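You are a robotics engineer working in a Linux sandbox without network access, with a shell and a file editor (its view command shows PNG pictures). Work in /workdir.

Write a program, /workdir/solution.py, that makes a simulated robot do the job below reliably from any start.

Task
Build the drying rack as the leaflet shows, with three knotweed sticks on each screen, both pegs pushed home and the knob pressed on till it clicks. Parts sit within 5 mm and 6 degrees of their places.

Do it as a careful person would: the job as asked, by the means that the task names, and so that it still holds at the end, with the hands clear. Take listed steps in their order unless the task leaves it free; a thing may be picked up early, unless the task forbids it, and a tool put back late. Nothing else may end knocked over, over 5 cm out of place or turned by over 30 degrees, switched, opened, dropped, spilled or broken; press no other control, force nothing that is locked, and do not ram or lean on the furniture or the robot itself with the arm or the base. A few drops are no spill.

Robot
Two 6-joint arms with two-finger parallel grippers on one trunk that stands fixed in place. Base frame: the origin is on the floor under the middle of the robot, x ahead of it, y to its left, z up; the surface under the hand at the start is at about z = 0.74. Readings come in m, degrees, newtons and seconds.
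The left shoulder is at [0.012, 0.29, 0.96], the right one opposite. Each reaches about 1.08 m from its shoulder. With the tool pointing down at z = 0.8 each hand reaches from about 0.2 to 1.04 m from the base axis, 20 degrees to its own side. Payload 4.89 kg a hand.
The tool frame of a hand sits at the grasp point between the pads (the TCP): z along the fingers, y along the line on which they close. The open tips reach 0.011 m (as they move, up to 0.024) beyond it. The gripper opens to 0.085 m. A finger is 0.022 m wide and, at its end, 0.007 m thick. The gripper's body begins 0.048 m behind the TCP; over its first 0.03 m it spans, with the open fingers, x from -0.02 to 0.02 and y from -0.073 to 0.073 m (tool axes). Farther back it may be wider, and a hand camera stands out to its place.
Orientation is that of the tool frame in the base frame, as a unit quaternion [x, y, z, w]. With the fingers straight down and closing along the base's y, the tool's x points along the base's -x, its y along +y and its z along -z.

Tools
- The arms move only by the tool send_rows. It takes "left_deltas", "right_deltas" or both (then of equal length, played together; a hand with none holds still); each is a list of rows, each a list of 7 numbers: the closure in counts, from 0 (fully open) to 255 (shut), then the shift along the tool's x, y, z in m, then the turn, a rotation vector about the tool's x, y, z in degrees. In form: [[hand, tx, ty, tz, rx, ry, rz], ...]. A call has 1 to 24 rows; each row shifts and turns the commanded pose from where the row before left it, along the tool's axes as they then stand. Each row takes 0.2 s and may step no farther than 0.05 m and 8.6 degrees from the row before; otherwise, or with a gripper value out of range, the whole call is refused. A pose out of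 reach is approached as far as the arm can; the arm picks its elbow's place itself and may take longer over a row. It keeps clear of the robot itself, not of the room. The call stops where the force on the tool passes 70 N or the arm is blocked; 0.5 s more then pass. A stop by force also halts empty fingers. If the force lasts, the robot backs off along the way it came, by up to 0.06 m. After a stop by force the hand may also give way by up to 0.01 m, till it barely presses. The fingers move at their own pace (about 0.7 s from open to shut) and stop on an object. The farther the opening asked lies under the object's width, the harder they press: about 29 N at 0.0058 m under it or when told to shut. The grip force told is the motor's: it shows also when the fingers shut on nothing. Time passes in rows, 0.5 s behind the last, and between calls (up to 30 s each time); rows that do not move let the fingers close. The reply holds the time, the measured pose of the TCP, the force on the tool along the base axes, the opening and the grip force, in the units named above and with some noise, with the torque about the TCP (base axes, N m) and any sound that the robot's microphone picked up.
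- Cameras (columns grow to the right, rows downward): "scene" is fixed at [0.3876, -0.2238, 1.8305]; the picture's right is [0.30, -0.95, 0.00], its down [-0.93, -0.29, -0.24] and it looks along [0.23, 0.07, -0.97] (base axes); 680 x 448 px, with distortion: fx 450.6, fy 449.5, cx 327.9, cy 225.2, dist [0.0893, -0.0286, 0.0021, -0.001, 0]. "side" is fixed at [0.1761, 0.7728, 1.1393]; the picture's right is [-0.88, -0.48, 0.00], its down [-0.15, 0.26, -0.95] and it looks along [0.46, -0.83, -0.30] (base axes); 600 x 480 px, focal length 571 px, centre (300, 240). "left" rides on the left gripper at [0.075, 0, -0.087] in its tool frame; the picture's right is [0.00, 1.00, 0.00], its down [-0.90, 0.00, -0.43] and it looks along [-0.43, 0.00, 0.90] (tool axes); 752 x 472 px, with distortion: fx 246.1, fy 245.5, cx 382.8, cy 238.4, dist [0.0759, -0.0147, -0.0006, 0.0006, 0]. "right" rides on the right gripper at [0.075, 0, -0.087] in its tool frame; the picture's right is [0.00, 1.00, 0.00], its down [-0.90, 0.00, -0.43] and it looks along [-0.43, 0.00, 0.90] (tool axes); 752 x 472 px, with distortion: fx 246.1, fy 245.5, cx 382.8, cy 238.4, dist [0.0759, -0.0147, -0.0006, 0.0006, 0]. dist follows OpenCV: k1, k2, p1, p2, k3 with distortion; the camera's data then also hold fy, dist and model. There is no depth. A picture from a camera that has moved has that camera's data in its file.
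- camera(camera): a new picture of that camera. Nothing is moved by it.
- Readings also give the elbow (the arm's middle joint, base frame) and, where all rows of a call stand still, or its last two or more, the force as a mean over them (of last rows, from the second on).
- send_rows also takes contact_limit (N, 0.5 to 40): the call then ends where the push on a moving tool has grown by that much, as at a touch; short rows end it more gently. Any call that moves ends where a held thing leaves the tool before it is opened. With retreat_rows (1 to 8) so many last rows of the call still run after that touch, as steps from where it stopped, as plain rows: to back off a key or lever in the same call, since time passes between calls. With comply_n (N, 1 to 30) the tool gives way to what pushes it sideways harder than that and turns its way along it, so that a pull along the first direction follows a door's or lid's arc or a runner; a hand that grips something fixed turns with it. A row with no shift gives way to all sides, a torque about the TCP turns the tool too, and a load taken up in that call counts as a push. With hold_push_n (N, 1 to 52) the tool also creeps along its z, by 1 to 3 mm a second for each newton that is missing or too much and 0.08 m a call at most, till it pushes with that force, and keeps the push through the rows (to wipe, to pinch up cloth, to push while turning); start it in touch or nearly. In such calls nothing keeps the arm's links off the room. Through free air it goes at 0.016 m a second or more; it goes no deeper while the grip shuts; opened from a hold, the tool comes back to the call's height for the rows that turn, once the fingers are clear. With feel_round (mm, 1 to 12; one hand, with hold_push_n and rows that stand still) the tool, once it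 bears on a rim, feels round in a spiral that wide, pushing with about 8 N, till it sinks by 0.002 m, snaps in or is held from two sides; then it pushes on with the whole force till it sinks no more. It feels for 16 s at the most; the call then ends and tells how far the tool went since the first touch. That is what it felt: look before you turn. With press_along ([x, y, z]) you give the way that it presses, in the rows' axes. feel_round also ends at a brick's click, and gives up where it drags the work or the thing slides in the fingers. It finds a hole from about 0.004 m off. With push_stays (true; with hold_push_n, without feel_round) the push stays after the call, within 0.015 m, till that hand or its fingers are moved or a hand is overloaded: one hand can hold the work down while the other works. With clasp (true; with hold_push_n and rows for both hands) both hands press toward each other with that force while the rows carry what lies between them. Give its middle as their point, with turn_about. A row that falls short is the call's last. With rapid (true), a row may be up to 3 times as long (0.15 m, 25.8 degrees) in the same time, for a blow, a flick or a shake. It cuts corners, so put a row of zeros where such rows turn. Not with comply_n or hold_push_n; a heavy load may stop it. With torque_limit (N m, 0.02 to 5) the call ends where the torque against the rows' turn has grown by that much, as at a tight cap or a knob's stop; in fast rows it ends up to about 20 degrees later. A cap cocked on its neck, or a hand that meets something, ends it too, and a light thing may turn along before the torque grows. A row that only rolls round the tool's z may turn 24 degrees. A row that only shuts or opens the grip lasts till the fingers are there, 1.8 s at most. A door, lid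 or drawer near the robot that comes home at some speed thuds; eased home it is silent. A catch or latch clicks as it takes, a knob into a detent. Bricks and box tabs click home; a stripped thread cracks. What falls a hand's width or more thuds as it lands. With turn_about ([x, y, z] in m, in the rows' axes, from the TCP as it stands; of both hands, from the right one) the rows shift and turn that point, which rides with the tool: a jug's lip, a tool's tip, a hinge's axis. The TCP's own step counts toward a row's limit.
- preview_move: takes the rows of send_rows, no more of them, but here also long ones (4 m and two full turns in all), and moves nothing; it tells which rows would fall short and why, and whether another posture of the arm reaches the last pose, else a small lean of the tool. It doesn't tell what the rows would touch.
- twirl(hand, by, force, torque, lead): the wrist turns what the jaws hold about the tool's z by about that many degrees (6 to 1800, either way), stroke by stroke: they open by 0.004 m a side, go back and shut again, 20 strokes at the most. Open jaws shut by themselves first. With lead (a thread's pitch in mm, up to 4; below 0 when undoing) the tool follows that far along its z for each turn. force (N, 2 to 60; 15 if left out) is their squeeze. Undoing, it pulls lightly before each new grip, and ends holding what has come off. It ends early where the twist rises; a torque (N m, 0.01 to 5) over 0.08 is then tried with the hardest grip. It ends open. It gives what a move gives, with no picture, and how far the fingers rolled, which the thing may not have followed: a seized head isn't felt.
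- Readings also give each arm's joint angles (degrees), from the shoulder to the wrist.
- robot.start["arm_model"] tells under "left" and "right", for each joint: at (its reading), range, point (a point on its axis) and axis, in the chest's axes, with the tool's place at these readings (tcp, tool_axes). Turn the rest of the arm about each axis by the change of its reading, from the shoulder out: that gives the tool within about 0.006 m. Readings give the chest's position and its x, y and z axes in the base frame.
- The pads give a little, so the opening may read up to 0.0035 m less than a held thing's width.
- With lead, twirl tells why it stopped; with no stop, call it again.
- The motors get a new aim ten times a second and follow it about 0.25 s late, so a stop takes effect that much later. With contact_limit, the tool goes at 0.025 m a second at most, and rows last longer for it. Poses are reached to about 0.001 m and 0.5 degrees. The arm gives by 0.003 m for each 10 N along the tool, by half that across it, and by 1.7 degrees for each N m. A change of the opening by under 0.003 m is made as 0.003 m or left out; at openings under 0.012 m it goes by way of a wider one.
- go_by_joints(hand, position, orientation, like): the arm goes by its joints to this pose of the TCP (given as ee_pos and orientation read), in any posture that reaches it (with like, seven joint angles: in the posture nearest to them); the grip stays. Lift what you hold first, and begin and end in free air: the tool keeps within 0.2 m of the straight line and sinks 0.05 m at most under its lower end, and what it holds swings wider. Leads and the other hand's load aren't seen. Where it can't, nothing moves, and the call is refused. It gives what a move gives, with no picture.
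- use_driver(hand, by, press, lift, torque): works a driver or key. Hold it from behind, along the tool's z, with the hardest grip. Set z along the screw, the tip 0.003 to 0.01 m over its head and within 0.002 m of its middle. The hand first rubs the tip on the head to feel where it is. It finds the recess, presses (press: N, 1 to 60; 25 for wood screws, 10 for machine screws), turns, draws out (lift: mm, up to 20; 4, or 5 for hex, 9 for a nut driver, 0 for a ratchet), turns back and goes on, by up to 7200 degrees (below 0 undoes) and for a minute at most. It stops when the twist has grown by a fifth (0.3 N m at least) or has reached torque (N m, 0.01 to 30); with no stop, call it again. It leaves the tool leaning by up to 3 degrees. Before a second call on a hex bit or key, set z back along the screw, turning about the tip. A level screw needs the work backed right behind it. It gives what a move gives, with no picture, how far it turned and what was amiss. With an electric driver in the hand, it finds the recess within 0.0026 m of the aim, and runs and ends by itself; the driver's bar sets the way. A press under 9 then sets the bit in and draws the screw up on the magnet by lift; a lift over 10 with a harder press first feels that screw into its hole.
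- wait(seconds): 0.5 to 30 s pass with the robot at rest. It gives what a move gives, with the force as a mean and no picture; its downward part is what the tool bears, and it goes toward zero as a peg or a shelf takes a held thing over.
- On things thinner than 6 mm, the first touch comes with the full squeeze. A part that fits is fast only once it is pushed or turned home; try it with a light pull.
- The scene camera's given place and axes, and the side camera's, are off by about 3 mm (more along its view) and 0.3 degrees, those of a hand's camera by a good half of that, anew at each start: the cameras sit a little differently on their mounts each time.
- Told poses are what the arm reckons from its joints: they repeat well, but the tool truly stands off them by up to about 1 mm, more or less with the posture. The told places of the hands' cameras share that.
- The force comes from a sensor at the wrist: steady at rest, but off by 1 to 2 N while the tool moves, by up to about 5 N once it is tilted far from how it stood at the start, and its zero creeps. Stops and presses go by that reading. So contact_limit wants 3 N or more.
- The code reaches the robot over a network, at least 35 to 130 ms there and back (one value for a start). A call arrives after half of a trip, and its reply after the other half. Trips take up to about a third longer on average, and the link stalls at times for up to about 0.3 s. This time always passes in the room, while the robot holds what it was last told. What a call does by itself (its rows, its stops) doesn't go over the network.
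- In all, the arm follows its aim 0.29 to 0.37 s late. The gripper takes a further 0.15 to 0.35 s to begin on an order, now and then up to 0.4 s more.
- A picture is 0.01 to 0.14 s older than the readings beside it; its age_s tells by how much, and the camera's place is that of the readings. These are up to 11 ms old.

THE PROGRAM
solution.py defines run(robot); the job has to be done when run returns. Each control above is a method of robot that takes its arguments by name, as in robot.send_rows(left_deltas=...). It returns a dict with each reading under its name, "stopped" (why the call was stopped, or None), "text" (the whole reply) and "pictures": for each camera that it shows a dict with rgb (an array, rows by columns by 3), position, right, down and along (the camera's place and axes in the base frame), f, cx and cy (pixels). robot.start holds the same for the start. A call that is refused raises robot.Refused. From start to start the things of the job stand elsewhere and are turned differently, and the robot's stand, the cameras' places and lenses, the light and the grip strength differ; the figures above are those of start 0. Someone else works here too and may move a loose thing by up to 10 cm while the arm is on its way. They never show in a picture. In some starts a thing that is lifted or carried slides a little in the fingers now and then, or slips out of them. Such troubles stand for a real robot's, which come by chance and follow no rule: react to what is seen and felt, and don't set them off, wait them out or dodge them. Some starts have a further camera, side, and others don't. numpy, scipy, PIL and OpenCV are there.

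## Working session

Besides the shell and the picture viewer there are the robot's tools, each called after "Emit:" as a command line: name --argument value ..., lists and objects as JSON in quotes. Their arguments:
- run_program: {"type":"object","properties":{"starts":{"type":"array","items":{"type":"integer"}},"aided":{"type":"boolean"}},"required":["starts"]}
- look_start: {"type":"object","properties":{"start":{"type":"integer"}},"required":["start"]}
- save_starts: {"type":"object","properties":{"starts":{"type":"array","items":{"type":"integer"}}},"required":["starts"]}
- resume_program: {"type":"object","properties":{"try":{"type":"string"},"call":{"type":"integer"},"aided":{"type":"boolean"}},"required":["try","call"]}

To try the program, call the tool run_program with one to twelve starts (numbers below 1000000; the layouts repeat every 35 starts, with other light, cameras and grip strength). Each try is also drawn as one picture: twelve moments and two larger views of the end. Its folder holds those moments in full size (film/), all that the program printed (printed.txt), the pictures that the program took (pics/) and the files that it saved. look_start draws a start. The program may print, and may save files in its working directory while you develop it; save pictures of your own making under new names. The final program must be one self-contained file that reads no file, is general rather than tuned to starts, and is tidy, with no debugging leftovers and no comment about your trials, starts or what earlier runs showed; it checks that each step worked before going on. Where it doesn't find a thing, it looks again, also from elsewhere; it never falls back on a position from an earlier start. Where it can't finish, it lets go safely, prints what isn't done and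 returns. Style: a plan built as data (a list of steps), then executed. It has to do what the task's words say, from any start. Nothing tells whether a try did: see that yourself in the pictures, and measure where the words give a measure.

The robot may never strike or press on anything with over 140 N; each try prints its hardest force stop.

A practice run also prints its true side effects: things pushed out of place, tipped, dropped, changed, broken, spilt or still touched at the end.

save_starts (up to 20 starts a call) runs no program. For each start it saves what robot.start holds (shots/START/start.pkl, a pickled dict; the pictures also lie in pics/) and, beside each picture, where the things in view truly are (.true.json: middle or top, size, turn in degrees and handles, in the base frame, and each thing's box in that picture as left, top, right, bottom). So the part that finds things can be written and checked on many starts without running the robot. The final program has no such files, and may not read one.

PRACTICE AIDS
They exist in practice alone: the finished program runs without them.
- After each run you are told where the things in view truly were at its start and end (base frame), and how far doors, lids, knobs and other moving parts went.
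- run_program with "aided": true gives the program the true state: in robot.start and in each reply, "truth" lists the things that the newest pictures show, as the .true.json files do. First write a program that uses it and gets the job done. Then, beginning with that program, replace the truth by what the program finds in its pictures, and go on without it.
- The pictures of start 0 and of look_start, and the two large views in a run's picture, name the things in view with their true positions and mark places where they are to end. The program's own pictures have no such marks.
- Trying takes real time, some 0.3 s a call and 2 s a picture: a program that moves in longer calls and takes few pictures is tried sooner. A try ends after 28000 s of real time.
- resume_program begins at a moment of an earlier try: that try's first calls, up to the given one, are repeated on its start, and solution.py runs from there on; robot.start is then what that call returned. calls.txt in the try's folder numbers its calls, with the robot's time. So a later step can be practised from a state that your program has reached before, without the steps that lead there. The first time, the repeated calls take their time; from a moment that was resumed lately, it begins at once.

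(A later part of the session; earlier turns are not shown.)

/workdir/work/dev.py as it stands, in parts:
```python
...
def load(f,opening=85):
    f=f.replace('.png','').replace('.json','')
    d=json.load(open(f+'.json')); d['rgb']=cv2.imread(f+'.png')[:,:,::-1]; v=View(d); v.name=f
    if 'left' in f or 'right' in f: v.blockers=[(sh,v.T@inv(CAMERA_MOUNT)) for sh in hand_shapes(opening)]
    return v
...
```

```bash
cd /workdir && cat src/e_arm.py src/f_plan.py src/g_world.py
```

```text
# ---------------------------------------------------------------------------
# An arm: kinematics, moves, grip and camera
# ---------------------------------------------------------------------------

class Setback(Exception):
    """An attempt went wrong in a way that a new attempt may put right."""


class Chain:
    """The joints of one arm, from the robot's own model of it. Angles here are in radians."""

    def __init__(self, start, name, tool):
        model = start["arm_model"][name]
        chest = pose(start["chest position"], np.array(start["chest axes"]).T)
        self.used = [k for k, axis in enumerate(model["axis"]) if np.any(axis)]
        self.points = apply(chest, np.array(model["point"])[self.used])
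        self.axes = unit(np.array(model["axis"])[self.used] @ chest[:3, :3].T)
        self.home = np.radians(model["at"])[self.used]
        self.limits = np.radians(np.array(model["range"])[self.used] + [6, -6])
        self.tool = tool

    def forward(self, q):
        """The tool's pose, and a point and the direction of each joint's axis."""
        T, points, axes = np.eye(4), [], []
        for point, axis, angle in zip(self.points, self.axes, q - self.home):
            points.append(apply(T, point))
            axes.append(T[:3, :3] @ axis)
            R = cv2.Rodrigues(axis * angle)[0]
            T = T @ pose(point - R @ point, R)
        return T @ self.tool, np.array(points), np.array(axes)

    def solve(self, goal):
        """Joint angles for a tool pose in the arm's usual posture; None if there are none."""
        q = self.home.copy()
        swing = heading(goal[:3, 3] - self.points[0]) - heading(self.tool[:3, 3] - self.points[0])
        q[0] += np.radians(swing) * self.axes[0, 2]
        T, _, axes = self.forward(q)
        q[-1] += rotvec(goal @ inv(T)) @ axes[-1]
        for _ in range(15):
            T, points, axes = self.forward(q)
            error = np.r_[goal[:3, 3] - T[:3, 3], rotvec(goal @ inv(T))]
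            if np.abs(error).max() < 1e-4:
                q[-1] = (q[-1] + np.pi) % (2 * np.pi) - np.pi
                return q if ((q > self.limits[:, 0]) & (q < self.limits[:, 1])).all() else None
            J = np.vstack([np.cross(axes, T[:3, 3] - points).T, axes.T])
            step = np.linalg.solve(J.T @ J + 1e-5 * np.eye(6), J.T @ error)
            q += step * min(1, 0.5 / np.abs(step).max())
        return None

    def bones(self, q):
        """Centres of balls, 0.05 m in radius, that cover the forearm and the wrist."""
        T, points, axes = self.forward(q)
        wrist = points[-1] - 0.1 * T[:3, 2]
        corners = [points[2], points[3], points[4], wrist, (wrist + points[-1]) / 2]
        return np.vstack([np.linspace(a, b, int(np.linalg.norm(b - a) / 0.03) + 2) for a, b in zip(corners, corners[1:])])


EFFORT = np.array([0.04, 0.02, 0.02, 0.01, 0.01, 0.03])


class Arm:
    """`aim` is the pose that the arm is taken to be told; the readings scatter about it and keep it true."""

    def __init__(self, robot, name):
        self.robot, self.name = robot, name
        self.reply = robot.start
        self.chain = Chain(robot.start, name, self.T)
        self.aim = self.T
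        self.asked = FULL_OPENING
        self.mount = None
        self.load = None
        self.in_hand = np.eye(4)

    def reading(self, what):
        return np.array(self.reply[f"{self.name}_{what}"], float)

    @property
    def T(self):
        return pose(self.reading("ee_pos"), Rotation.from_quat(self.reading("orientation")).as_matrix())

    @property
    def joints(self):
        return np.radians(self.reading("joint angles"))[self.chain.used]

    @property
    def opening(self):
        return float(self.reading("grip_width")) / MM

    @property
    def shapes(self):
        return hand_shapes(round(self.opening))

    def effort(self, *postures):
        """Roughly the seconds that it takes to go through the postures."""
        return sum(np.degrees(np.abs(b - a)) @ EFFORT for a, b in zip((self.joints, *postures), postures))

    def send(self, twists, **options):
        """Sends rows; tells why they were cut short, or None."""
        closure = int(round(np.clip(255 * (1 - self.asked / FULL_OPENING), 0, 255)))
        rows = [[closure, *map(float, t[:3]), *map(float, np.degrees(t[3:]))] for t in twists]
        goal = reduce(nudged, twists, self.aim)
        self.reply = self.robot.send_rows(**{f"{self.name}_deltas": rows}, **options)
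        log_move(self, rows, options, goal)  # dev
        distance, angle = apart(goal, self.T)
        self.aim = between(goal, self.T, 0.35 if distance < 1.5 and angle < 0.7 else 1)
        return self.reply["stopped"]

    def move(self, *poses, stride=40, **options):
        """Straight moves through the poses."""
        stops = swept(self.aim, *poses, stride=stride)[1:]
        for first in range(0, len(stops), 24):
            chunk = [self.aim, *stops[first:first + 24]]
            stopped = self.send([twist_between(a, b) for a, b in zip(chunk, chunk[1:])], **options)
            if stopped:
                return stopped
        return None

    def grip(self, opening):
        if opening != self.asked:
            self.asked = opening
            self.send([np.zeros(6)])

    def look(self):
        """A new picture from this hand, placed by the tool's pose and the camera's true mount."""
        view = View(self.robot.camera(camera=self.name)["pictures"][self.name])
        log_view(self, view)  # dev
        view.T = self.T @ (CAMERA_MOUNT if self.mount is None else self.mount)
        view.blockers = [(shape, self.T) for shape in self.shapes]
        return view


# ---------------------------------------------------------------------------
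# The plan: how each kind of part is held, and the steps of the leaflet
# ---------------------------------------------------------------------------

@dataclass(frozen=True, eq=False)
class Handling:
    """Lengths in millimetres. All lists have their likeliest entry first.

    grasps: (rank, pose of the tool in the part's frame); a lower rank is better
    spins:  turns that leave the part looking the same, to choose from when taking it
    seats:  the same for letting go of it, with a small drop where the fingers need room
    way_in: offsets from its place through which it comes; it is looked at in the first `looks` of them
    """
    width: float
    openings: tuple
    release: float
    grasps: tuple
    spins: tuple
    seats: tuple
    way_in: tuple
    looks: int = 2
    push: float = 6.0
    nudges: tuple = tuple(shift(x, y) for x, y in ((0, 0), (0, 0), (0, 1.5), (0, -1.5), (1.5, 0), (-1.5, 0)))


def grasp(tips, camera_heading, lean, width):
    """The fingertips at a point, from above; the hand leans towards its camera by `lean`."""
    return shift(*tips) @ turn(Z, camera_heading) @ turn(Y, lean) @ turn(X, 180) @ shift(z=-tip_depth(width))


def corner(lean):
    """How far a leaning pad's corner hangs below the middle of its tip."""
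    return 11 * abs(np.sin(np.radians(lean)))


SAME = (np.eye(4),)
EITHER_WAY = (np.eye(4), HALF_TURN)
STICK_SEATS = tuple(shift(0, aside, drop) @ turn(X, roll) @ end for drop, aside, roll in (
    (1.5, 0, 0), (3.5, 0, 0), (3, 0, 12), (3, 0, -12), (5, 0, 0), (5, 0, 13), (5, 0, -13), (5.5, 3, 0), (5.5, -3, 0),
    (8, 3, 0), (8, -3, 0), (8, 0, 14), (8, 0, -14)) for end in EITHER_WAY)

HANDLING = {
    side_kind: Handling(
        10, (32, 22), 24,
        tuple((abs(lean), grasp((0, 0, 145 + corner(lean)), end, lean, 10)) for lean in (0, 12, -12, 24, -24) for end in (90, -90)),
        SAME, SAME, (shift(z=55), shift(z=30))),
    screen_kind: Handling(
        16, (32, 22), 25,
        tuple(enumerate(grasp((0, -63 - 11 * np.cos(np.radians(lean)), 3 + corner(lean)), end, lean, 15)
                        for end, lean in ((90, -30), (90, -18), (-90, 15), (90, -4), (-90, 3), (-90, 30)))),
        SAME, (shift(z=0.5),), (shift(0, -140, 8), shift(0, -118, 6), shift(0, -3, 4))),
    stick_kind: Handling(
        16, (30, 24, 20), 20,
        tuple(enumerate(grasp((along, 0, -depth - 0.3 * corner(lean)), 0, lean, 16)
                        for depth in (4, 2.5) for along, lean in ((15, 0), (2, 0), (36, 0), (-20, 0), (12, -12), (0, 15), (12, -25), (0, 28)))),
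        tuple(turn(X, roll) @ end for roll in (0, 8, -8) for end in EITHER_WAY), STICK_SEATS, (shift(z=140),), 1),
    rail_kind: Handling(
        44, (60, 52), 54,
        tuple(enumerate(grasp((along, 0, 2.5 + corner(lean)), 0, lean, 44) for lean in (0, 15, -15) for along in (0, 25, -25))),
        EITHER_WAY, EITHER_WAY, (shift(z=60), shift(z=36))),
    peg_kind: Handling(
        13, (28, 20), 21,
        tuple(enumerate(grasp((-2 - 11 * np.cos(np.radians(lean)), 0, -1.5 + corner(lean)), side, lean * (side / 90 - 1), 13)
                        for side, lean in ((180, 10), (180, 0), (180, 25), (0, 0), (0, 20)))),
        SAME, (shift(z=0.7),), (shift(-45, 0, 12), shift(x=-30)), push=8),
    knob_kind: Handling(
        27.6, (44, 35), 38,
        tuple(enumerate(shift(z=19.5) @ grasp((0, 0, 0), 0, lean, 27.6) @ shift(z=4) for lean in (42, 30, 52, 15))),
        tuple(turn(Z, angle) for angle in (0, 12, -12, *range(45, 360, 45))),
        tuple(turn(Z, angle) for angle in (90, -90, 60, -60, 120, -120, 30, -30, 150, -150)), (shift(z=35), shift(z=14)), push=8),
}


@dataclass(frozen=True, eq=False)
class Step:
    """A part goes to `place`, given in the rack's frame; the `hosts` are the parts that take it."""
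    name: str
    kind: Kind
    place: np.ndarray
    hosts: tuple


def leaflet_steps():
    """The rack's frame: origin on top of the base, x along it, front towards -y."""
    ends = {"first": np.eye(4), "second": HALF_TURN}
    sides = tuple(f"{end} side" for end in ends)
    steps = [Step(f"{end} side", side_kind, T @ shift(-SLOT_X), ("base",)) for end, T in ends.items()]
    for level, height in zip(("bottom", "middle", "top"), RUNNER_TOPS):
        screen = Step(f"{level} screen", screen_kind, shift(0, 0.6, height), sides)
        steps.append(screen)
        steps += [Step(f"{notch} stick on the {screen.name}", stick_kind, screen.place @ shift(0, y, 12), (screen.name,))
                  for notch, y in (("front", -NOTCH_PITCH), ("middle", 0), ("back", NOTCH_PITCH))]
    steps.append(Step("rail", rail_kind, shift(z=SIDE_HEIGHT), sides))
    steps += [Step(f"{end} peg", peg_kind, T @ shift(-SLOT_X - 5, 0, SIDE_HEIGHT + 15.9), (f"{end} side",))
              for end, T in ends.items()]
    return steps + [Step("knob", knob_kind, shift(z=SIDE_HEIGHT + 12), ("rail",))]


PLAN = leaflet_steps()


# ---------------------------------------------------------------------------
# What is known of the table, and where the arms may go in it
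# ---------------------------------------------------------------------------

ROOM_WANTED = (1.4, 0.3, -1.0)


@dataclass(eq=False)
class Thing:
    """A thing on the table. Once it is part of the rack it has the name and the place of its step."""
    kind: Kind
    T: np.ndarray
    name: str = ""
    place: np.ndarray | None = None

    @property
    def placed(self):
        return self.kind.shape, self.T


class World:
    def __init__(self):
        self.things = []
        self.fixtures = [(TABLE, pose((0, 0, TABLE_Z)))]

    def placed(self, *without):
        return [thing.placed for thing in self.things if thing not in without] + self.fixtures

    def loose(self, kind):
        return [thing for thing in self.things if thing.kind is kind and not thing.name]

    def built(self):
        return {thing.name: thing for thing in self.things if thing.name}

    def target(self, step):
        """Where a step's part is to end, as its hosts stand now."""
        hosts = [self.built()[name] for name in step.hosts]
        poses = [host.T @ inv(host.place) @ step.place for host in hosts]
        return between(poses[0], poses[-1], 0.5)


def clearance(shapes, T, obstacles, enough):
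    return min((gap(shape, T, other, U, enough) for shape in shapes for other, U in obstacles), default=enough)


def arm_clearance(arm, q, obstacles):
    bones = arm.chain.bones(q)
    least = 1.0
    for shape, T in obstacles:
        if apply(T, shape.middle)[2] + shape.radius > bones[:, 2].min() - 0.08:
            least = min(least, shape.distances(apply(inv(T), bones)).min() - 0.05)
    return least


def room(arm, poses, opening, obstacles):
    """How freely the hand passes through the poses, in millimetres; bulkier links need more room than the tips."""
    tips, body = hand_shapes(round(opening))
    least = (max(ROOM_WANTED) + 0.1) * MM
    for T in poses:
        q = arm.chain.solve(T)
        if q is None or least < min(ROOM_WANTED) * MM:
            return -np.inf
        least = min(least, clearance([tips], T, obstacles, least), clearance([body], T, obstacles, least + 3 * MM) - 3 * MM,
                    arm_clearance(arm, q, obstacles) - 3 * MM)
    return least / MM


def detours(start, goal):
    """Lists of poses to go by: none, then ever higher ones, then ones nearer the robot."""
    yield []
    top = max(start[2, 3], goal[2, 3])
    rng = np.random.default_rng(0)
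    tries = [(rise, np.zeros(3)) for rise in (0, 0.03, 0.06, 0.1, 0.15, 0.2)]
    tries += [(rng.uniform(0, 0.2), rng.uniform((-0.25, -0.15, 0), (0.02, 0.15, 0.15))) for _ in range(60)]
    for rise, aside in tries:
        up, over = (pose((0, 0, top + rise - T[2, 3])) @ T for T in (start, goal))
        if not aside.any():
            yield from ([up], [over], [up, over])
        else:
            yield [up, pose(aside) @ between(up, over, 0.5), over]
            yield [pose(aside) @ start, pose(aside) @ goal]


def route(arm, goal, obstacles):
    """Poses that take the hand and its load to the goal through free air, by way of the joints."""
    bodies = [(shape, np.eye(4)) for shape in arm.shapes] + ([(arm.load.kind.shape, arm.in_hand)] if arm.load else [])

    def free(q, enough):
        T = arm.chain.forward(q)[0]
        return min(arm_clearance(arm, q, obstacles) + 0.01,
                   *(clearance([shape], T @ inside, obstacles, enough) for shape, inside in bodies))

    first, last = arm.chain.solve(arm.T), arm.chain.solve(goal)
    if last is None:
        raise Setback("a pose is out of reach")
    first = arm.joints if first is None else first
    ends = [(T[:3, 3], free(q, 0.025) - MM) for T, q in ((arm.T, first), (goal, last))]
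    for margin in (0.025, 0.012):
        for stops in detours(arm.T, goal):
            corners = [first, *map(arm.chain.solve, stops), last]
            if any(q is None for q in corners):
                continue
            path = []
            for a, b in zip(corners, corners[1:]):
                distance, angle = apart(arm.chain.forward(a)[0], arm.chain.forward(b)[0])
                count = int(max(distance / 20, angle / 3.5, np.degrees(np.abs(b - a).max()) / 3.5)) + 1
                path += list(np.linspace(a, b, 2 * (count // 2) + 3)[1:])
            poses = [arm.chain.forward(q)[0] for q in path]
            needs = [min(margin, *(spare + 0.15 * np.linalg.norm(T[:3, 3] - end) for end, spare in ends)) for T in poses]
            order = sorted(range(len(path)), key=lambda k: k % 4)
            if all(free(path[k], needs[k] + MM) >= needs[k] for k in order):
                return [*poses[1:-1:2], goal]
    raise Setback("no free way was found")
```

```bash
cd /workdir && cat src/h_job.py src/z_dev.py work/build.py work/dev.py work/lg.sh
```

```text
# ---------------------------------------------------------------------------
# Carrying out the plan
# ---------------------------------------------------------------------------

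DOWN = turn(Y, 180)
PARKING = {"left": pose((0.36, 0.62, 1.10)) @ DOWN, "right": pose((0.36, -0.70, 1.10)) @ DOWN}
STATIONS = {"left": ((0.44, 0.32), (0.74, 0.32), (0.70, 0.03)), "right": ((0.42, -0.60), (0.74, -0.58), (0.76, -0.26), (0.44, -0.18))}
UNSEEN = (TABLE, pose((0, 0, 1.0)))
SURVEYED = (side_kind, leaflet_kind, *mat_kinds, base_kind, rail_kind, screen_kind, stick_kind, knob_kind, holder_kind, peg_kind)
HOVER = 50
SQUEEZE = 6.5
ATTEMPTS = 6


@dataclass
class Choice:
    """One way to do a step: poses are as in Handling."""
    thing: Thing
    arm: Arm
    grasp: np.ndarray
    spin: np.ndarray
    opening: float
    seat: np.ndarray


class Job:
    def __init__(self, robot):
        self.arms = [Arm(robot, name) for name in ("left", "right")]
        self.world = World()
        self.surveys = 0

    # Getting about

    def travel(self, arm, goal):
        for other in self.arms:
            if other is not arm and apart(other.T, PARKING[other.name])[0] > 20:
                self.go(other, PARKING[other.name])
        self.go(arm, goal)

    def go(self, arm, goal):
        obstacles = self.world.placed(arm.load) + ([] if self.surveys else [UNSEEN])
        stopped = arm.move(*route(arm, goal, obstacles), stride=45)
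        if stopped:
            raise Setback(f"stopped on the way ({stopped})")

    # Looking

    def survey(self):
        """Looks over the whole table, each time from other places, and adds what is missing."""
        offset = turn(Z, (0, 60, -60)[self.surveys % 3]), pose(((0, 0, 0), (0.07, 0.08, 0.03), (-0.05, -0.07, -0.02))[self.surveys % 3])
        views = []
        for arm in self.arms:
            arm.grip(FULL_OPENING)
            own = []
            for x, y in STATIONS[arm.name]:
                self.travel(arm, offset[1] @ pose((x, y, 1.08)) @ offset[0] @ DOWN)
                own.append(arm.look())
            if arm.mount is None:
                arm.mount = calibrated_mount(own)
                for view in own:
                    view.T = view.T @ inv(CAMERA_MOUNT) @ arm.mount
            views += own
        self.surveys += 1
        self.discover(views, SURVEYED)

    def discover(self, views, kinds, area=WORK_AREA):
        world, finder = self.world, None
        for kind in kinds:
            missing = kind.count - sum(thing.kind is kind for thing in world.things)
            if missing:
                finder = finder or Finder(views, [t.placed for t in world.things if t.kind is side_kind], area)
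                for found in finder.find(kind, world.placed(), missing):
                    world.things.append(Thing(kind, found.T))
                    note("found", kind.name, brief(found))  # dev
                    if kind is side_kind:
                        world.fixtures.append((SIDE_HOLDER, found.T))
                        finder = None

    def sight(self, thing, views, doubt):
        """Refits a thing that should be about where it was."""
        result = judge(thing.kind, thing.T, views, self.world.placed(thing, *(arm.load for arm in self.arms)), doubt)
        note("sight", thing.name or thing.kind.name, brief(result, thing.T))  # dev
        if believed(result):
            thing.T = result.T
        return believed(result)

    def sight_rack(self, view, others, hosts):
        """Refits the rack as a whole, then the parts that are to take the next one."""
        built = self.world.built()
        frame = [thing for thing in built.values() if thing.kind in (base_kind, side_kind, rail_kind)]
        result = fit([thing.placed for thing in frame], [view], self.world.placed(*frame, *others), (2, 2, 0.7, 0.15, 0.15, 1))
        note("rack", brief(result, frame[0].T))  # dev
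        if result.count < 50:
            return
        if result.edges < 0.25:
            raise Setback("the rack is not where it was")
        moved = result.T @ inv(frame[0].T)
        for thing in built.values():
            thing.T = moved @ thing.T
        for name in hosts:
            self.sight(built[name], [view], (0.5, 0.5, 0.4, 0.15, 0.15, 0.3))

    def sight_load(self, arm, view):
        """Finds how the part sits in the fingers: it can only slide and swing between the pads."""
        thing, width = arm.load, HANDLING[arm.load.kind].width
        if abs(arm.opening - width) > 3.5:
            raise Setback(f"the {thing.kind.name} is not in the fingers")
        pads = arm.T @ shift(z=tip_depth(width) - 8)
        results = [judge(thing.kind, arm.T @ arm.in_hand, [view], self.world.placed(thing), (loose, 0.3, loose, 0.3, loose, 0.3), pads)
                   for loose in (1.5, 5)]
        result = max(results, key=lambda r: r.edges + 0.03 * (r is results[0]))
        note("load", [brief(r, arm.T @ arm.in_hand) for r in results])  # dev
        if believed(result):
            arm.in_hand = inv(arm.T) @ result.T
        thing.T = arm.T @ arm.in_hand
        view.blockers.append(thing.placed)

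    # Choosing a part, a hand and a grasp

    def way(self, step, seat, in_hand, nudge=np.eye(4)):
        """The tool's poses on a part's way in, down to its seat."""
        target = self.world.target(step)
        offsets = [offset @ shift(z=-max(step.place[2, 3] / MM - 27, 0)) if step.kind is stick_kind else offset
                   for offset in HANDLING[step.kind].way_in]
        return [target @ offset @ seat @ inv(in_hand) for offset in (*(nudge @ offset for offset in offsets), np.eye(4))]

    def seat_room(self, step, arm, seat, in_hand, thing):
        way = self.way(step, seat, in_hand)
        poses = [*swept(*way, stride=25)[::-1], *swept(way[-1], self.way_out(step, way[-1]), stride=25)]
        return room(arm, poses, HANDLING[step.kind].release, self.world.placed(thing))

    def way_out(self, step, T):
        """Back along the fingers till the camera is above the sides."""
        top = self.world.built()["base"].T[2, 3] + 0.17
        return T @ shift(z=-max(45, (top - T[2, 3]) / MM - 35 if step.kind is stick_kind else 0))

    def pick_room(self, thing, arm, T, opening):
        obstacles = self.world.placed(thing)
        if thing.kind is stick_kind and thing.T[2, 3] > MAT_Z + 5.5 * MM:
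            obstacles.append((CLEATS, thing.T))
        poses = [*swept(T, T @ shift(z=-HOVER), stride=17), shift(z=HOVER) @ T]
        return room(arm, poses, opening, obstacles)

    def choose(self, step, things):
        """The handiest of the best grasps that have room both where a part lies and where it is to go."""
        handling, target = HANDLING[step.kind], self.world.target(step)
        seat_room = lru_cache(maxsize=None)(
            lambda arm, g, s: self.seat_room(step, arm, handling.seats[s], inv(handling.grasps[g][1]), None))
        pick_room = lru_cache(maxsize=None)(lambda thing, arm, g, s, opening: self.pick_room(
            thing, arm, thing.T @ handling.spins[s] @ handling.grasps[g][1], opening))

        @lru_cache(maxsize=None)
        def options(rank):
            found = []
            for g, arm in itertools.product((g for g, entry in enumerate(handling.grasps) if entry[0] == rank), self.arms):
                hold = handling.grasps[g][1]
                seats = [(s, arm.chain.solve(target @ seat @ hold)) for s, seat in enumerate(handling.seats)]
                picks = [(thing, p, arm.chain.solve(thing.T @ spin @ hold)) for thing in things for p, spin in enumerate(handling.spins)]
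                found += [(arm.effort(taking, setting) + 3 * (s // 2) + p // 2, thing, arm, g, p, s)
                          for s, setting in seats if setting is not None for thing, p, taking in picks if taking is not None]
            return sorted(found, key=lambda option: option[0])

        ranks = sorted({rank for rank, _ in handling.grasps})
        for rank, wanted in [*itertools.product(ranks, ROOM_WANTED[:-1]), *itertools.product(ranks, ROOM_WANTED[-1:])]:
            for _, thing, arm, g, p, s in options(rank):
                for opening in handling.openings if seat_room(arm, g, s) >= wanted else ():
                    if pick_room(thing, arm, g, p, opening) >= wanted:
                        note("choice", arm.name, "wanted", wanted, "grasp", g, "spin", p, "opening", opening, "seat", s)  # dev
                        return Choice(thing, arm, handling.grasps[g][1], handling.spins[p], opening, handling.seats[s])
        raise Setback(f"no {step.kind.name} can be taken and set in")

    # Taking and setting a part

    def take(self, step):
        if not self.world.loose(step.kind):
            self.survey()
        choice = self.choose(step, self.world.loose(step.kind))
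        thing, arm, handling = choice.thing, choice.arm, HANDLING[step.kind]
        arm.grip(choice.opening)
        self.travel(arm, thing.T @ choice.spin @ choice.grasp @ shift(z=-HOVER))
        if not self.sight(thing, [arm.look()], (2.5, 2.5, 2, 1.5, 1.5, 3)):
            self.world.things.remove(thing)
            raise Setback(f"the {step.kind.name} is not where it was")
        goal = thing.T @ choice.spin @ choice.grasp
        arm.move(goal @ shift(z=-22))
        stopped = arm.move(goal, contact_limit=6)
        if stopped and apart(arm.T, goal)[0] > 2:
            arm.move(goal @ shift(z=-HOVER))
            raise Setback(f"the fingers met something on their way to the {step.kind.name}")
        arm.grip(handling.width - SQUEEZE)
        if abs(arm.opening - handling.width) > 3.5:
            arm.grip(choice.opening)
            arm.move(goal @ shift(z=-HOVER))
            raise Setback(f"the {step.kind.name} was not gripped")
        arm.load, arm.in_hand = thing, inv(choice.grasp)
        arm.move(shift(z=HOVER) @ arm.T)
        return choice

    def set_in(self, step, choice):
        arm, thing, handling = choice.arm, choice.thing, HANDLING[step.kind]

        def observe():
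            view = arm.look()
            self.sight_load(arm, view)
            self.sight_rack(view, [thing], step.hosts)

        self.travel(arm, self.way(step, choice.seat, arm.in_hand)[0])
        observe()
        for nudge in handling.nudges:
            if handling.looks > 1:
                arm.move(self.way(step, choice.seat, arm.in_hand)[1])
                observe()
            way = self.way(step, choice.seat, arm.in_hand, nudge)[handling.looks - 1:]
            arm.move(way[0])
            mouth = between(way[0], way[1], min(1, 8 / apart(way[0], way[1])[0]))
            stopped = arm.move(*swept(way[0], mouth, stride=2.1)[1:], *way[1:], contact_limit=handling.push)
            note("seated", (twist_between(way[-1], arm.T) * 1000).round(1))  # dev
            if apart(arm.T, way[-1])[0] < 3:
                break
        else:
            raise GiveUp("blocked")
        observe()  # dev
        note("INSEAT", step.name, (twist_between(self.world.target(step), thing.T) * 1000).round(1))  # dev
        arm.grip(handling.release)
        arm.load = None
        arm.move(self.way_out(step, arm.T))

    def check(self, step, choice):
        thing, view = choice.thing, choice.arm.look()
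        thing.T = self.world.target(step)
        self.sight_rack(view, [], ())
        thing.T = self.world.target(step)
        seen = self.sight(thing, [view], (2, 2, 1.5, 1, 1, 2))
        distance, angle = apart(thing.T, self.world.target(step))
        note("check", seen, round(distance, 1), round(angle, 1))  # dev
        thing.name, thing.place = step.name, step.place

    def adopt_base(self):
        """Takes the side of the base that faces the robot, or else its left, as the rack's front."""
        base = self.world.loose(base_kind)[0]
        base.name, base.place = "base", np.eye(4)
        if base.T[:3, 1] @ (1, -0.6, 0) < 0:
            base.T = base.T @ HALF_TURN

    def do(self, step):
        for _ in range(ATTEMPTS):
            try:
                choice = self.take(step)
                self.set_in(step, choice)
                self.check(step, choice)
                return
            except Setback as setback:
                print(f"{step.name}: {setback}")
                note("SETBACK", setback)  # dev
                if any(arm.load for arm in self.arms):
                    raise GiveUp("load")
        raise GiveUp(step.name)


class GiveUp(Exception):
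    pass


def run(robot):
    job = Job(robot)
    if not restore(job):  # dev
        job.survey()
        job.adopt_base()
    for step in PLAN:
        if step.name in job.world.built():  # dev
            continue  # dev
        checkpoint(job, step)  # dev
        job.do(step)
    for arm in job.arms:
        job.go(arm, PARKING[arm.name])


# ---- dev harness (not in the final build) ----
import os, pickle, time, json, traceback
_LOG = None
_CALLS = [0]
_T0 = time.time()
DEV = {}
np.set_printoptions(precision=3, suppress=True, linewidth=200, legacy="1.25")
KINDS = [side_kind, leaflet_kind, *mat_kinds, base_kind, rail_kind, screen_kind, stick_kind, knob_kind, holder_kind, peg_kind]


def note(*a):
    global _LOG
    if _LOG is None:
        _LOG = open("log.txt", "w")
    print(f"[{_CALLS[0]}]", *a, file=_LOG, flush=True)


def brief(r, old=None):
    s = f"e{r.edges:.2f} c{r.colour:.2f} n{r.count} at {(r.T[:3, 3] * 1000).round(1).tolist()} h{heading(r.T[:, 0]):.1f}"
    if old is not None:
        s += f" d{((r.T[:3, 3] - old[:3, 3]) * 1000).round(1).tolist()} r{np.degrees(rotvec(r.T @ inv(old))).round(1).tolist()}"
    return s


def log_move(arm, rows, options, goal):
    r = arm.reply
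    sound = [l for l in r["text"].splitlines() if any(w in l.lower() for w in ("sound", "click", "thud", "heard", "fell", "short"))]
    e = (arm.T[:3, 3] - goal[:3, 3]) * 1000
    note("  mv", arm.name[0], len(rows), options or "", "t", r["time_s"], (arm.T[:3, 3] * 1000).round(1).tolist(), "err", e.round(1).tolist(), round(apart(arm.T, goal)[1], 2),
         "F", arm.reading("force").tolist(), "w", round(arm.opening, 1), "M", arm.reading("moment").tolist(), "STOP " + r["stopped"][:90] if r["stopped"] else "")
    extra = [l for l in r["text"].splitlines() if not l.startswith(("time_s", "left_", "right_", "chest", "stopped in row")) and "joints allow" not in l]
    if extra:
        note("  TEXT", *extra)


def log_view(arm, view):
    told = view.T @ inv(CAMERA_MOUNT)
    note("  pic", arm.name[0], "told-tool", ((told[:3, 3] - arm.T[:3, 3]) * 1000).round(2).tolist(), round(apart(told, arm.T)[1], 2))
    job = DEV["job"]
    with open("views.pkl", "ab") as f:
        pickle.dump(dict(call=_CALLS[0], arm=arm.name, T=arm.T, opening=arm.opening, **state_of(job)), f)


def state_of(job):
    w = job.world
    return dict(things=[(KINDS.index(t.kind), t.T, t.name, t.place) for t in w.things], fixtures=[T for _, T in w.fixtures[1:]],
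                surveys=job.surveys, arms=[dict(asked=a.asked, mount=a.mount, in_hand=a.in_hand,
                                                load=w.things.index(a.load) if a.load in w.things else None) for a in job.arms])


def set_state(job, s):
    w = job.world
    w.things = [Thing(KINDS[k], T, name, place) for k, T, name, place in s["things"]]
    w.fixtures[1:] = [(SIDE_HOLDER, T) for T in s["fixtures"]]
    job.surveys = s["surveys"]
    for a, d in zip(job.arms, s["arms"]):
        a.asked, a.mount, a.in_hand = d["asked"], d["mount"], d["in_hand"]
        a.load = None if d["load"] is None else w.things[d["load"]]


def checkpoint(job, step):
    note("STEP", step.name, "cpu %.0f real %.0f" % (time.process_time(), time.time() - _T0))
    pickle.dump(dict(state_of(job), start=DEV["start"]), open(f"state_{_CALLS[0]}.pkl", "wb"))
    if DEV.get("until") == step.name:
        raise KeyboardInterrupt


def restore(job):
    DEV["job"] = job
    if "resume" in DEV:
        set_state(job, DEV["resume"])
    return "resume" in DEV


class Counting:
    def __init__(self, robot):
        self._r, self.start, self.Refused = robot, dict(robot.start), robot.Refused

    def __getattr__(self, name):
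        def call(*a, **k):
            _CALLS[0] += 1
            return getattr(self._r, name)(*a, **k)
        return call


_run = run


def run(robot):
    robot = Counting(robot)
    if os.path.exists("/workdir/work/dev.json"):
        DEV.update(json.load(open("/workdir/work/dev.json")))
    if DEV.get("state"):
        DEV["resume"] = pickle.load(open(DEV["state"], "rb"))
        _CALLS[0] = int(DEV["state"].split("_")[-1][:-4])
        first = DEV["resume"]["start"]
        now = dict(robot.start)
        _init = Arm.__init__

        def init(self, r, name):
            r.start = first
            _init(self, r, name)
            self.reply = now
            self.aim = self.T
        Arm.__init__ = init
        DEV["start"] = first
    else:
        DEV["start"] = {k: v for k, v in robot.start.items() if k != "pictures"}
    try:
        if DEV.get("script"):
            exec(open(DEV["script"]).read(), dict(globals(), robot=robot))
        else:
            _run(robot)
    except KeyboardInterrupt:
        pass
    except Exception:
        note(traceback.format_exc())
        print(traceback.format_exc()[-300:])
    note("END cpu %.0f real %.0f" % (time.process_time(), time.time() - _T0))
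import sys,glob,json,re
final='final' in sys.argv
out=''
for f in sorted(glob.glob('/workdir/src/*.py')):
    if final and 'z_dev' in f: continue
    s=open(f).read()
    if final: s=''.join(l for l in s.splitlines(True) if not l.rstrip().endswith('# dev'))
    out+=s
compile(out,'solution.py','exec')
open('/workdir/solution.py','w').write(out)
json.dump(dict(a.split('=',1) for a in sys.argv[1:] if '=' in a),open('/workdir/work/dev.json','w'))
print('built',len(out.splitlines()),'lines', 'final' if final else 'dev')
import sys,json,glob,time,pickle,os
for _f in sorted(glob.glob('/workdir/src/*.py')): exec(compile(open(_f).read(),_f,'exec'))
np.set_printoptions(precision=3,suppress=True,linewidth=170)
def load(f,opening=85):
    f=f.replace('.png','').replace('.json','')
    d=json.load(open(f+'.json')); d['rgb']=cv2.imread(f+'.png')[:,:,::-1]; v=View(d); v.name=f
    if 'left' in f or 'right' in f: v.blockers=[(sh,v.T@inv(CAMERA_MOUNT)) for sh in hand_shapes(opening)]
    return v
def truth(s):
    T={}
    for c in ['scene','left','right','side']:
        try: d=json.load(open(f'/workdir/shots/{s}/pics/000_{c}.true.json'))
        except: continue
        for t in d['things']: T[(t['name'],tuple(t['centre']))]=t
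    return list(T.values())
def img(v): return np.clip(255*(v.rgb/255)**0.8,0,255).astype(np.uint8)[:,:,::-1].copy()
def draw(shape,T,views,others=(),tile=400,pad=15,text=""):
    ims=[]
    for v in views:
        o=Outline(shape,T,v,others,3,saturation)
        if not len(o.local): continue
        lo=o.pixels.min(0)-pad; hi=o.pixels.max(0)+pad; s=tile/(hi-lo).max()
        A=np.array([[s,0,-lo[0]*s],[0,s,-lo[1]*s]])
        im=cv2.warpAffine(img(v),A,(tile,tile),flags=cv2.INTER_CUBIC)
        for p,b in zip((o.pixels-lo)*s,o.bare): cv2.circle(im,(int(p[0]*8),int(p[1]*8)),7,(255,0,0) if b else (0,255,255),-1,cv2.LINE_AA,3)
        cv2.putText(im,text,(3,14),0,0.45,(0,0,255),1)
        ims.append(im)
    return ims
def tiles(ims,cols,out='/workdir/work/m.png'):
    ims=ims+[0*ims[0]]*(-len(ims)%cols)
    cv2.imwrite(out,np.vstack([np.hstack(ims[i:i+cols]) for i in range(0,len(ims),cols)]))
def survey(s): return [load(f) for f in sorted(glob.glob(f'/workdir/runs/007_start{s}/pics/*.png')) if 'scene' not in f and 'side' not in f and '000_' not in f]
def calib(V):
    for h in ('left','right'):
        W=[v for v in V if h in v.name]
        if W:
            m=calibrated_mount(W)
            for v in W: v.T=v.T@inv(CAMERA_MOUNT)@m
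    return V
def records(run):
    out=[]
    with open(f'/workdir/runs/{run}/views.pkl','rb') as f:
        while True:
            try: out.append(pickle.load(f))
            except EOFError: break
    pics=sorted(p for p in glob.glob(f'/workdir/runs/{run}/pics/*.png') if '000_' not in p and ('left' in p or 'right' in p))
    pics=pics[len(pics)-len(out):]
    for r,p in zip(out,pics):
        r['file']=p
    return {r['call']:r for r in out}
def rview(r):
    v=load(r['file']); a=r['arms'][r['arm']=='right']
    v.told=v.T
    v.T=r['T']@(CAMERA_MOUNT if a['mount'] is None else a['mount']); v.blockers=[(s,r['T']) for s in hand_shapes(round(r['opening']))]
    return v
def rworld(r):
    w=World(); w.things=[Thing(KINDS[k],T,n,p) for k,T,n,p in r['things']]; w.fixtures+=[(SIDE_HOLDER,T) for T in r['fixtures']]
    return w
def show(T): return f"{(T[:3,3]*1000).round(1).tolist()} r{np.degrees(rotvec(T)).round(2).tolist()}"
def overlay(v,placed,box=None,scale=3,others=()):
    im=img(v)
    if box is None: box=(0,0,*v.size)
    x0,y0,x1,y1=box
    im=cv2.resize(im[y0:y1,x0:x1],None,fx=scale,fy=scale,interpolation=cv2.INTER_CUBIC)
    for k,(s,T) in enumerate(placed):
        o=Outline(s,T,v,[*others,*placed[:k],*placed[k+1:]],3,saturation)
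        for p,b in zip((o.pixels+0.5-(x0,y0))*scale-0.5,o.bare): cv2.circle(im,(int(p[0]*8),int(p[1]*8)),7,(255,0,0) if b else (0,255,255),-1,cv2.LINE_AA,3)
    return im
class FakeRobot:
    def __init__(s,start): s.start=start
def job_at(path):
    st=pickle.load(open(path,'rb')); job=Job(FakeRobot(st['start'])); set_state(job,st); DEV['job']=job; return job
def stepn(name): return next(s for s in PLAN if s.name.startswith(name))
#!/bin/bash
# compact log: lg.sh RUN [pattern]
grep -E "${2:-STEP|choice|seated|INSEAT|check|STOP|TEXT|SETBACK|END|Error|Traceback}" /workdir/runs/$1/log.txt | cut -c1-${3:-170}
```

View /workdir/start0/pics/000_scene.png

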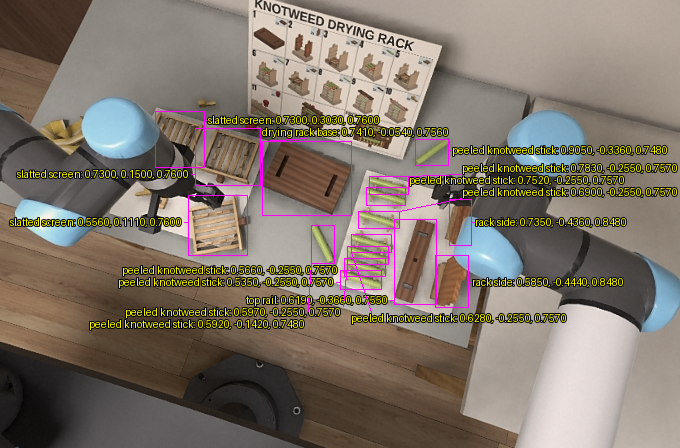

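```bash
cd /workdir && ls runs | tail -20; ls runs/018_start0 runs/018_start0/film | head -50; cat work/x1.py; cat work/t2.py; cat shots/0/pics/000_left.true.json | head -c 2500
```

```text
007_start11
007_start2
007_start3
007_start4
007_start5
007_start6
007_start7
007_start8
007_start9
008_start0
009_start0
010_start0
011_start0
012_start0
013_start0
014_start0
015_start0
016_start0
017_start0
018_start0
runs/018_start0:
calls.txt
film
film.png
log.txt
pics
printed.txt
solution.py
views.pkl

runs/018_start0/film:
00_503s.png
01_529s.png
02_530s.png
03_530s.png
04_536s.png
05_542s.png
06_549s.png
07_555s.png
08_557s.png
09_557s.png
10_559s.png
11_559s.png
job = Job(robot); restore(job)
step = next(s for s in PLAN if s.name == "first peg")
arm = job.arms[0]; job.arms[1].reply = robot.start
thing = job.world.things[[i for i, t in enumerate(job.world.things) if t.kind is peg_kind][0]]
r = [x for x in [pickle.load(f) for f in [open('/workdir/runs/017_start0/views.pkl','rb')] for _ in range(3)]][-1]
set_state(job, r); thing = arm.load
def tr(tag):
    t = robot.camera(camera="scene").get("truth")
    t = t["things"] if isinstance(t, dict) else t
    note("TRUTH", tag, [(x["name"][:8], x["centre"], x.get("tilt")) for x in t if any(k in x["name"] for k in ("rail", "side", "peg"))])
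choice = Choice(thing, arm, None, None, None, shift(z=0.7 + 1.6))
way = job.way(step, choice.seat, arm.in_hand)
arm.move(shift(z=3) @ way[1])
arm.move(*[way[1]] * 4)
f0 = arm.reading("force"); tr("before")
for k in range(1, 18):
    arm.move(*[between(way[1], way[2], k / 15)] * 4)
    f = arm.reading("force") - f0
    note("PUSH", (job.world.target(step)[:3, :3].T @ (arm.T[:3, 3] - way[2][:3, 3]) / MM).round(1), (job.world.target(step)[:3, :3].T @ f).round(1))
    if k % 4 == 0: tr(k)
    if np.linalg.norm(f) > 7: break
arm.look(); tr("end")
arm.grip(22); arm.move(arm.T @ shift(z=-40)); arm.look(); tr("released")
exec(open('/workdir/work/dev.py').read())
job=job_at('runs/016_start0/state_269.pkl')
def why(arm,poses,opening,obst):
    tips,body=hand_shapes(round(opening)); out=[]
    names={id(t.T):t.name or t.kind.name for t in job.world.things}
    for s,U in obst:
        a=min((gap(tips,T,s,U),k) for k,T in enumerate(poses)); b=min((gap(body,T,s,U),k) for k,T in enumerate(poses))
        if a[0]<.002: out.append(('tips',names.get(id(U)),round(a[0]*1000,1),a[1]))
        if b[0]<.005: out.append(('body',names.get(id(U)),round(b[0]*1000,1),b[1]))
    return out, ['ik' if arm.chain.solve(T) is None else round(arm_clearance(arm,arm.chain.solve(T),obst)*1000) for T in (poses[0],poses[-1])]
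if __name__=='__main__':
  for name in ('second peg','knob'):
    step=stepn(name); H=HANDLING[step.kind]
    for arm in job.arms:
      for g in range(3):
        way=job.way(step,H.seats[0],inv(H.grasps[g][1]))
        print(name,arm.name,g,'seat',why(arm,swept(*way,stride=25),H.release,job.world.placed()))
        for t in job.world.loose(step.kind):
            T=t.T@H.grasps[g][1]
            print('     pick',show(t.T),why(arm,[T,T@shift(z=-50)],H.openings[-1],job.world.placed(t)))
{"time_s": 0.0, "things": [{"name": "drying rack base", "centre": [0.741, -0.054, 0.756], "size": [0.19, 0.124, 0.032], "yaw": -96.0, "tilt": 0, "foot_top_z": [0.74, 0.772], "box": [229, 245, 354, 322]}, {"name": "rack side", "centre": [0.585, -0.444, 0.848], "size": [0.018, 0.11, 0.197], "yaw": -90.0, "tilt": 0, "foot_top_z": [0.75, 0.947], "box": [-13, 205, 8, 242]}, {"name": "rack side", "centre": [0.735, -0.436, 0.848], "size": [0.018, 0.11, 0.197], "yaw": 90.0, "tilt": 0, "foot_top_z": [0.75, 0.947], "box": [-13, 260, 66, 369]}, {"name": "top rail", "centre": [0.619, -0.366, 0.755], "size": [0.2, 0.044, 0.012], "yaw": 179.0, "tilt": 0, "foot_top_z": [0.749, 0.761], "box": [2, 144, 118, 277]}, {"name": "peeled knotweed stick", "centre": [0.535, -0.255, 0.757], "size": [0.098, 0.016, 0.016], "yaw": -90.0, "tilt": 6, "foot_top_z": [0.748, 0.766], "box": [74, 153, 165, 168]}, {"name": "peeled knotweed stick", "centre": [0.566, -0.255, 0.757], "size": [0.098, 0.016, 0.016], "yaw": -90.0, "tilt": 6, "foot_top_z": [0.748, 0.766], "box": [87, 177, 174, 190]}, {"name": "peeled knotweed stick", "centre": [0.597, -0.255, 0.757], "size": [0.098, 0.016, 0.016], "yaw": -90.0, "tilt": 6, "foot_top_z": [0.748, 0.766], "box": [99, 199, 182, 211]}, {"name": "peeled knotweed stick", "centre": [0.628,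 -0.255, 0.757], "size": [0.098, 0.016, 0.016], "yaw": -90.0, "tilt": 6, "foot_top_z": [0.748, 0.766], "box": [110, 219, 189, 230]}, {"name": "peeled knotweed stick", "centre": [0.905, -0.336, 0.748], "size": [0.098, 0.016, 0.016], "yaw": -36.0, "tilt": 0, "foot_top_z": [0.74, 0.756], "box": [153, 332, 180, 368]}, {"name": "peeled knotweed stick", "centre": [0.69, -0.255, 0.757], "size": [0.098, 0.016, 0.016], "yaw": -90.0, "tilt": 6, "foot_top_z": [0.748, 0.766], "box": [129, 255, 201, 265]}, {"name": "peeled knotweed stick", "centre": [0.592, -0.142, 0.748], "size": [0.098, 0.016, 0.016], "yaw": 43.0, "tilt": 0, "foot_top_z": [0.74, 0.756], "box": [190, 173, 257, 226]}, {"name": "peeled knotweed stick", "centre": [0.752, -0.255, 0.757], "size": [0.098, 0.016, 0.016], "yaw": -90.0, "tilt": 6, "foot_top_z": [0.748, 0.766], "box": [145, 286, 213, 296]}, {"name": "peeled knotweed stick", "centre": [0.783, -0.255, 0.757], "size": [0.098, 0.016, 0.016], "yaw": -90.0, "tilt": 6, "foot_top_z": [0.748, 0.766], "box": [152, 299, 217, 310]}, {"name": "slatted screen", "centre": [0.556, 0.111, 0.76], "size": [0.138, 0.134, 0.022], "yaw": 28.0, "tilt": 0, "foot_top_z": [0.749, 0.771], 
```

View /workdir/runs/018_start0/film.png

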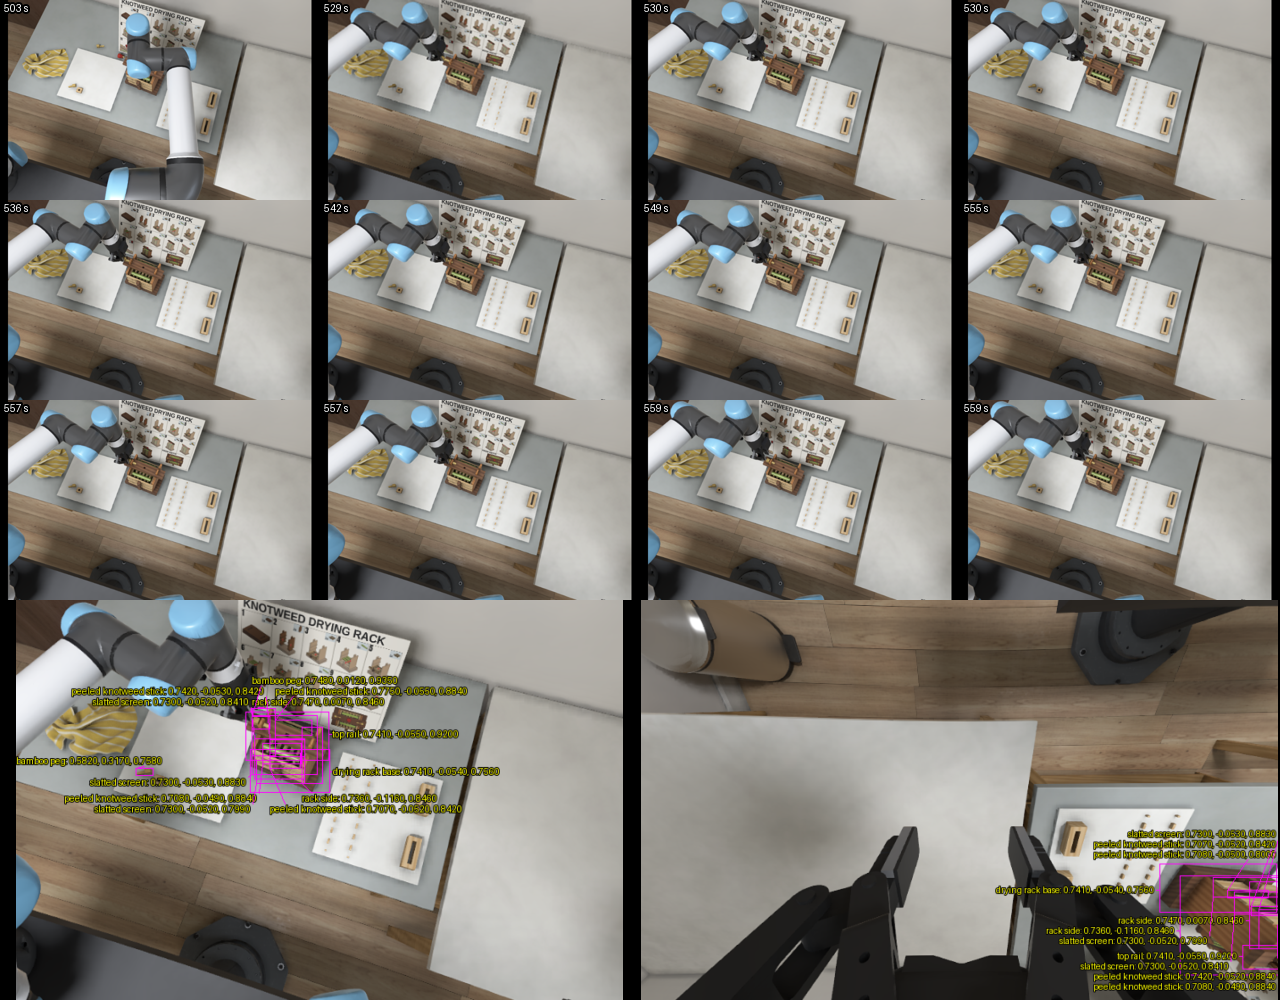

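```bash
cd /workdir && cat runs/018_start0/log.txt | grep -v "  mv" | cut -c1-260 | tail -32; cat runs/018_start0/printed.txt | head; ls runs/007_start0/pics
```

```text
[272] TRUTH before [('rack sid', [0.748, 0.008, 0.846], 0), ('rack sid', [0.736, -0.115, 0.846], 0), ('top rail', [0.742, -0.054, 0.92], 0), ('bamboo p', [0.582, 0.317, 0.758], 0)]
[273] PUSH [-27.7   0.2  -0.2] [-0.2 -0.4  0.3]
[274] PUSH [-25.3  -0.2  -0.1] [-0.2 -0.2  0.3]
[275] PUSH [-24.6   0.2  -0. ] [-0.1  0.3  0.4]
[276] PUSH [-22.1   0.1  -0.2] [-0.3  0.3  0.5]
[277] TRUTH 4 [('rack sid', [0.748, 0.008, 0.846], 0), ('rack sid', [0.736, -0.115, 0.846], 0), ('top rail', [0.742, -0.054, 0.92], 0), ('bamboo p', [0.582, 0.317, 0.758], 0)]
[278] PUSH [-20.   -0.1  -0.1] [-0.2 -0.3  0.4]
[279] PUSH [-17.7  -0.2  -0.2] [-0.3  0.3  0.2]
[280] PUSH [-15.4  -0.2   0.6] [ 0.2  0.  -0.2]
[281] PUSH [-13.8   0.4   0.1] [-0.4  0.2  0.2]
[282] TRUTH 8 [('rack sid', [0.748, 0.008, 0.846], 0), ('rack sid', [0.736, -0.115, 0.846], 0), ('top rail', [0.742, -0.054, 0.92], 0), ('bamboo p', [0.582, 0.317, 0.758], 0)]
[283] PUSH [-12.1   0.3   0.3] [-0.2  0.1 -0. ]
[284] PUSH [-9.8  0.   0. ] [0.1 0.1 0.4]
[285] PUSH [-8.3 -0.2  0.1] [0.2 0.1 0.1]
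[286] PUSH [-6.2 -0.4  0. ] [-0.2  0.1  0.1]
[287] TRUTH 12 [('rack sid', [0.748, 0.008, 0.846], 0), ('rack sid', [0.736, -0.115, 0.846], 0), ('top rail', [0.742, -0.054, 0.92], 0), ('bamboo p', [0.582, 0.317, 0.758], 0)]
[288] PUSH [-4.  -0.4 -0.1] [-0.2  0.3 -0.1]
[289] PUSH [-2.1  0.3  0. ] [ 0.  -0.1  0.1]
[290] PUSH [0.1 0.2 0.2] [-0.5  0.2  0.3]
[291] PUSH [ 2.6  0.1 -0.1] [-0.4  0.1  0.1]
[292] TRUTH 16 [('rack sid', [0.747, 0.005, 0.846], 2), ('rack sid', [0.735, -0.118, 0.847], 2), ('top rail', [0.741, -0.059, 0.92], 0), ('bamboo p', [0.582, 0.317, 0.758], 0)]
[293] PUSH [3.9 0.1 0.3] [-0.9 -0.2 -0.2]
[294]   pic l told-tool [0.59, -0.7, -0.52] 0.26
[295] TRUTH end [('rack sid', [0.747, 0.004, 0.846], 2), ('rack sid', [0.735, -0.119, 0.847], 2), ('top rail', [0.741, -0.06, 0.92], 0), ('bamboo p', [0.582, 0.317, 0.758], 0)]
[298]   pic l told-tool [0.67, -0.84, 0.12] 0.2
[299] TRUTH released [('rack sid', [0.747, 0.007, 0.846], 1), ('rack sid', [0.736, -0.116, 0.846], 0), ('top rail', [0.741, -0.055, 0.92], 0), ('bamboo p', [0.582, 0.317, 0.758], 0)]
[299] END cpu 1 real 138
000_left.json
000_left.png
000_right.json
000_right.png
000_scene.json
000_scene.png
000_side.json
000_side.png
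002_left.json
002_left.png
003_right.json
003_right.png
005_left.json
005_left.png
006_right.json
006_right.png
009_right.json
009_right.png
011_scene.json
011_scene.png
```

```bash
cd /workdir && python - <<'E'
import json,glob
zs=set()
for f in glob.glob('shots/*/pics/000_*.true.json'):
    for t in json.load(open(f))['things']:
        if 'base' in t['name']: zs.add(tuple(t['foot_top_z']))
print(zs)
E
python work/build.py "until=first side"
```

```text
{(0.74, 0.772)}
built 1456 lines dev
```

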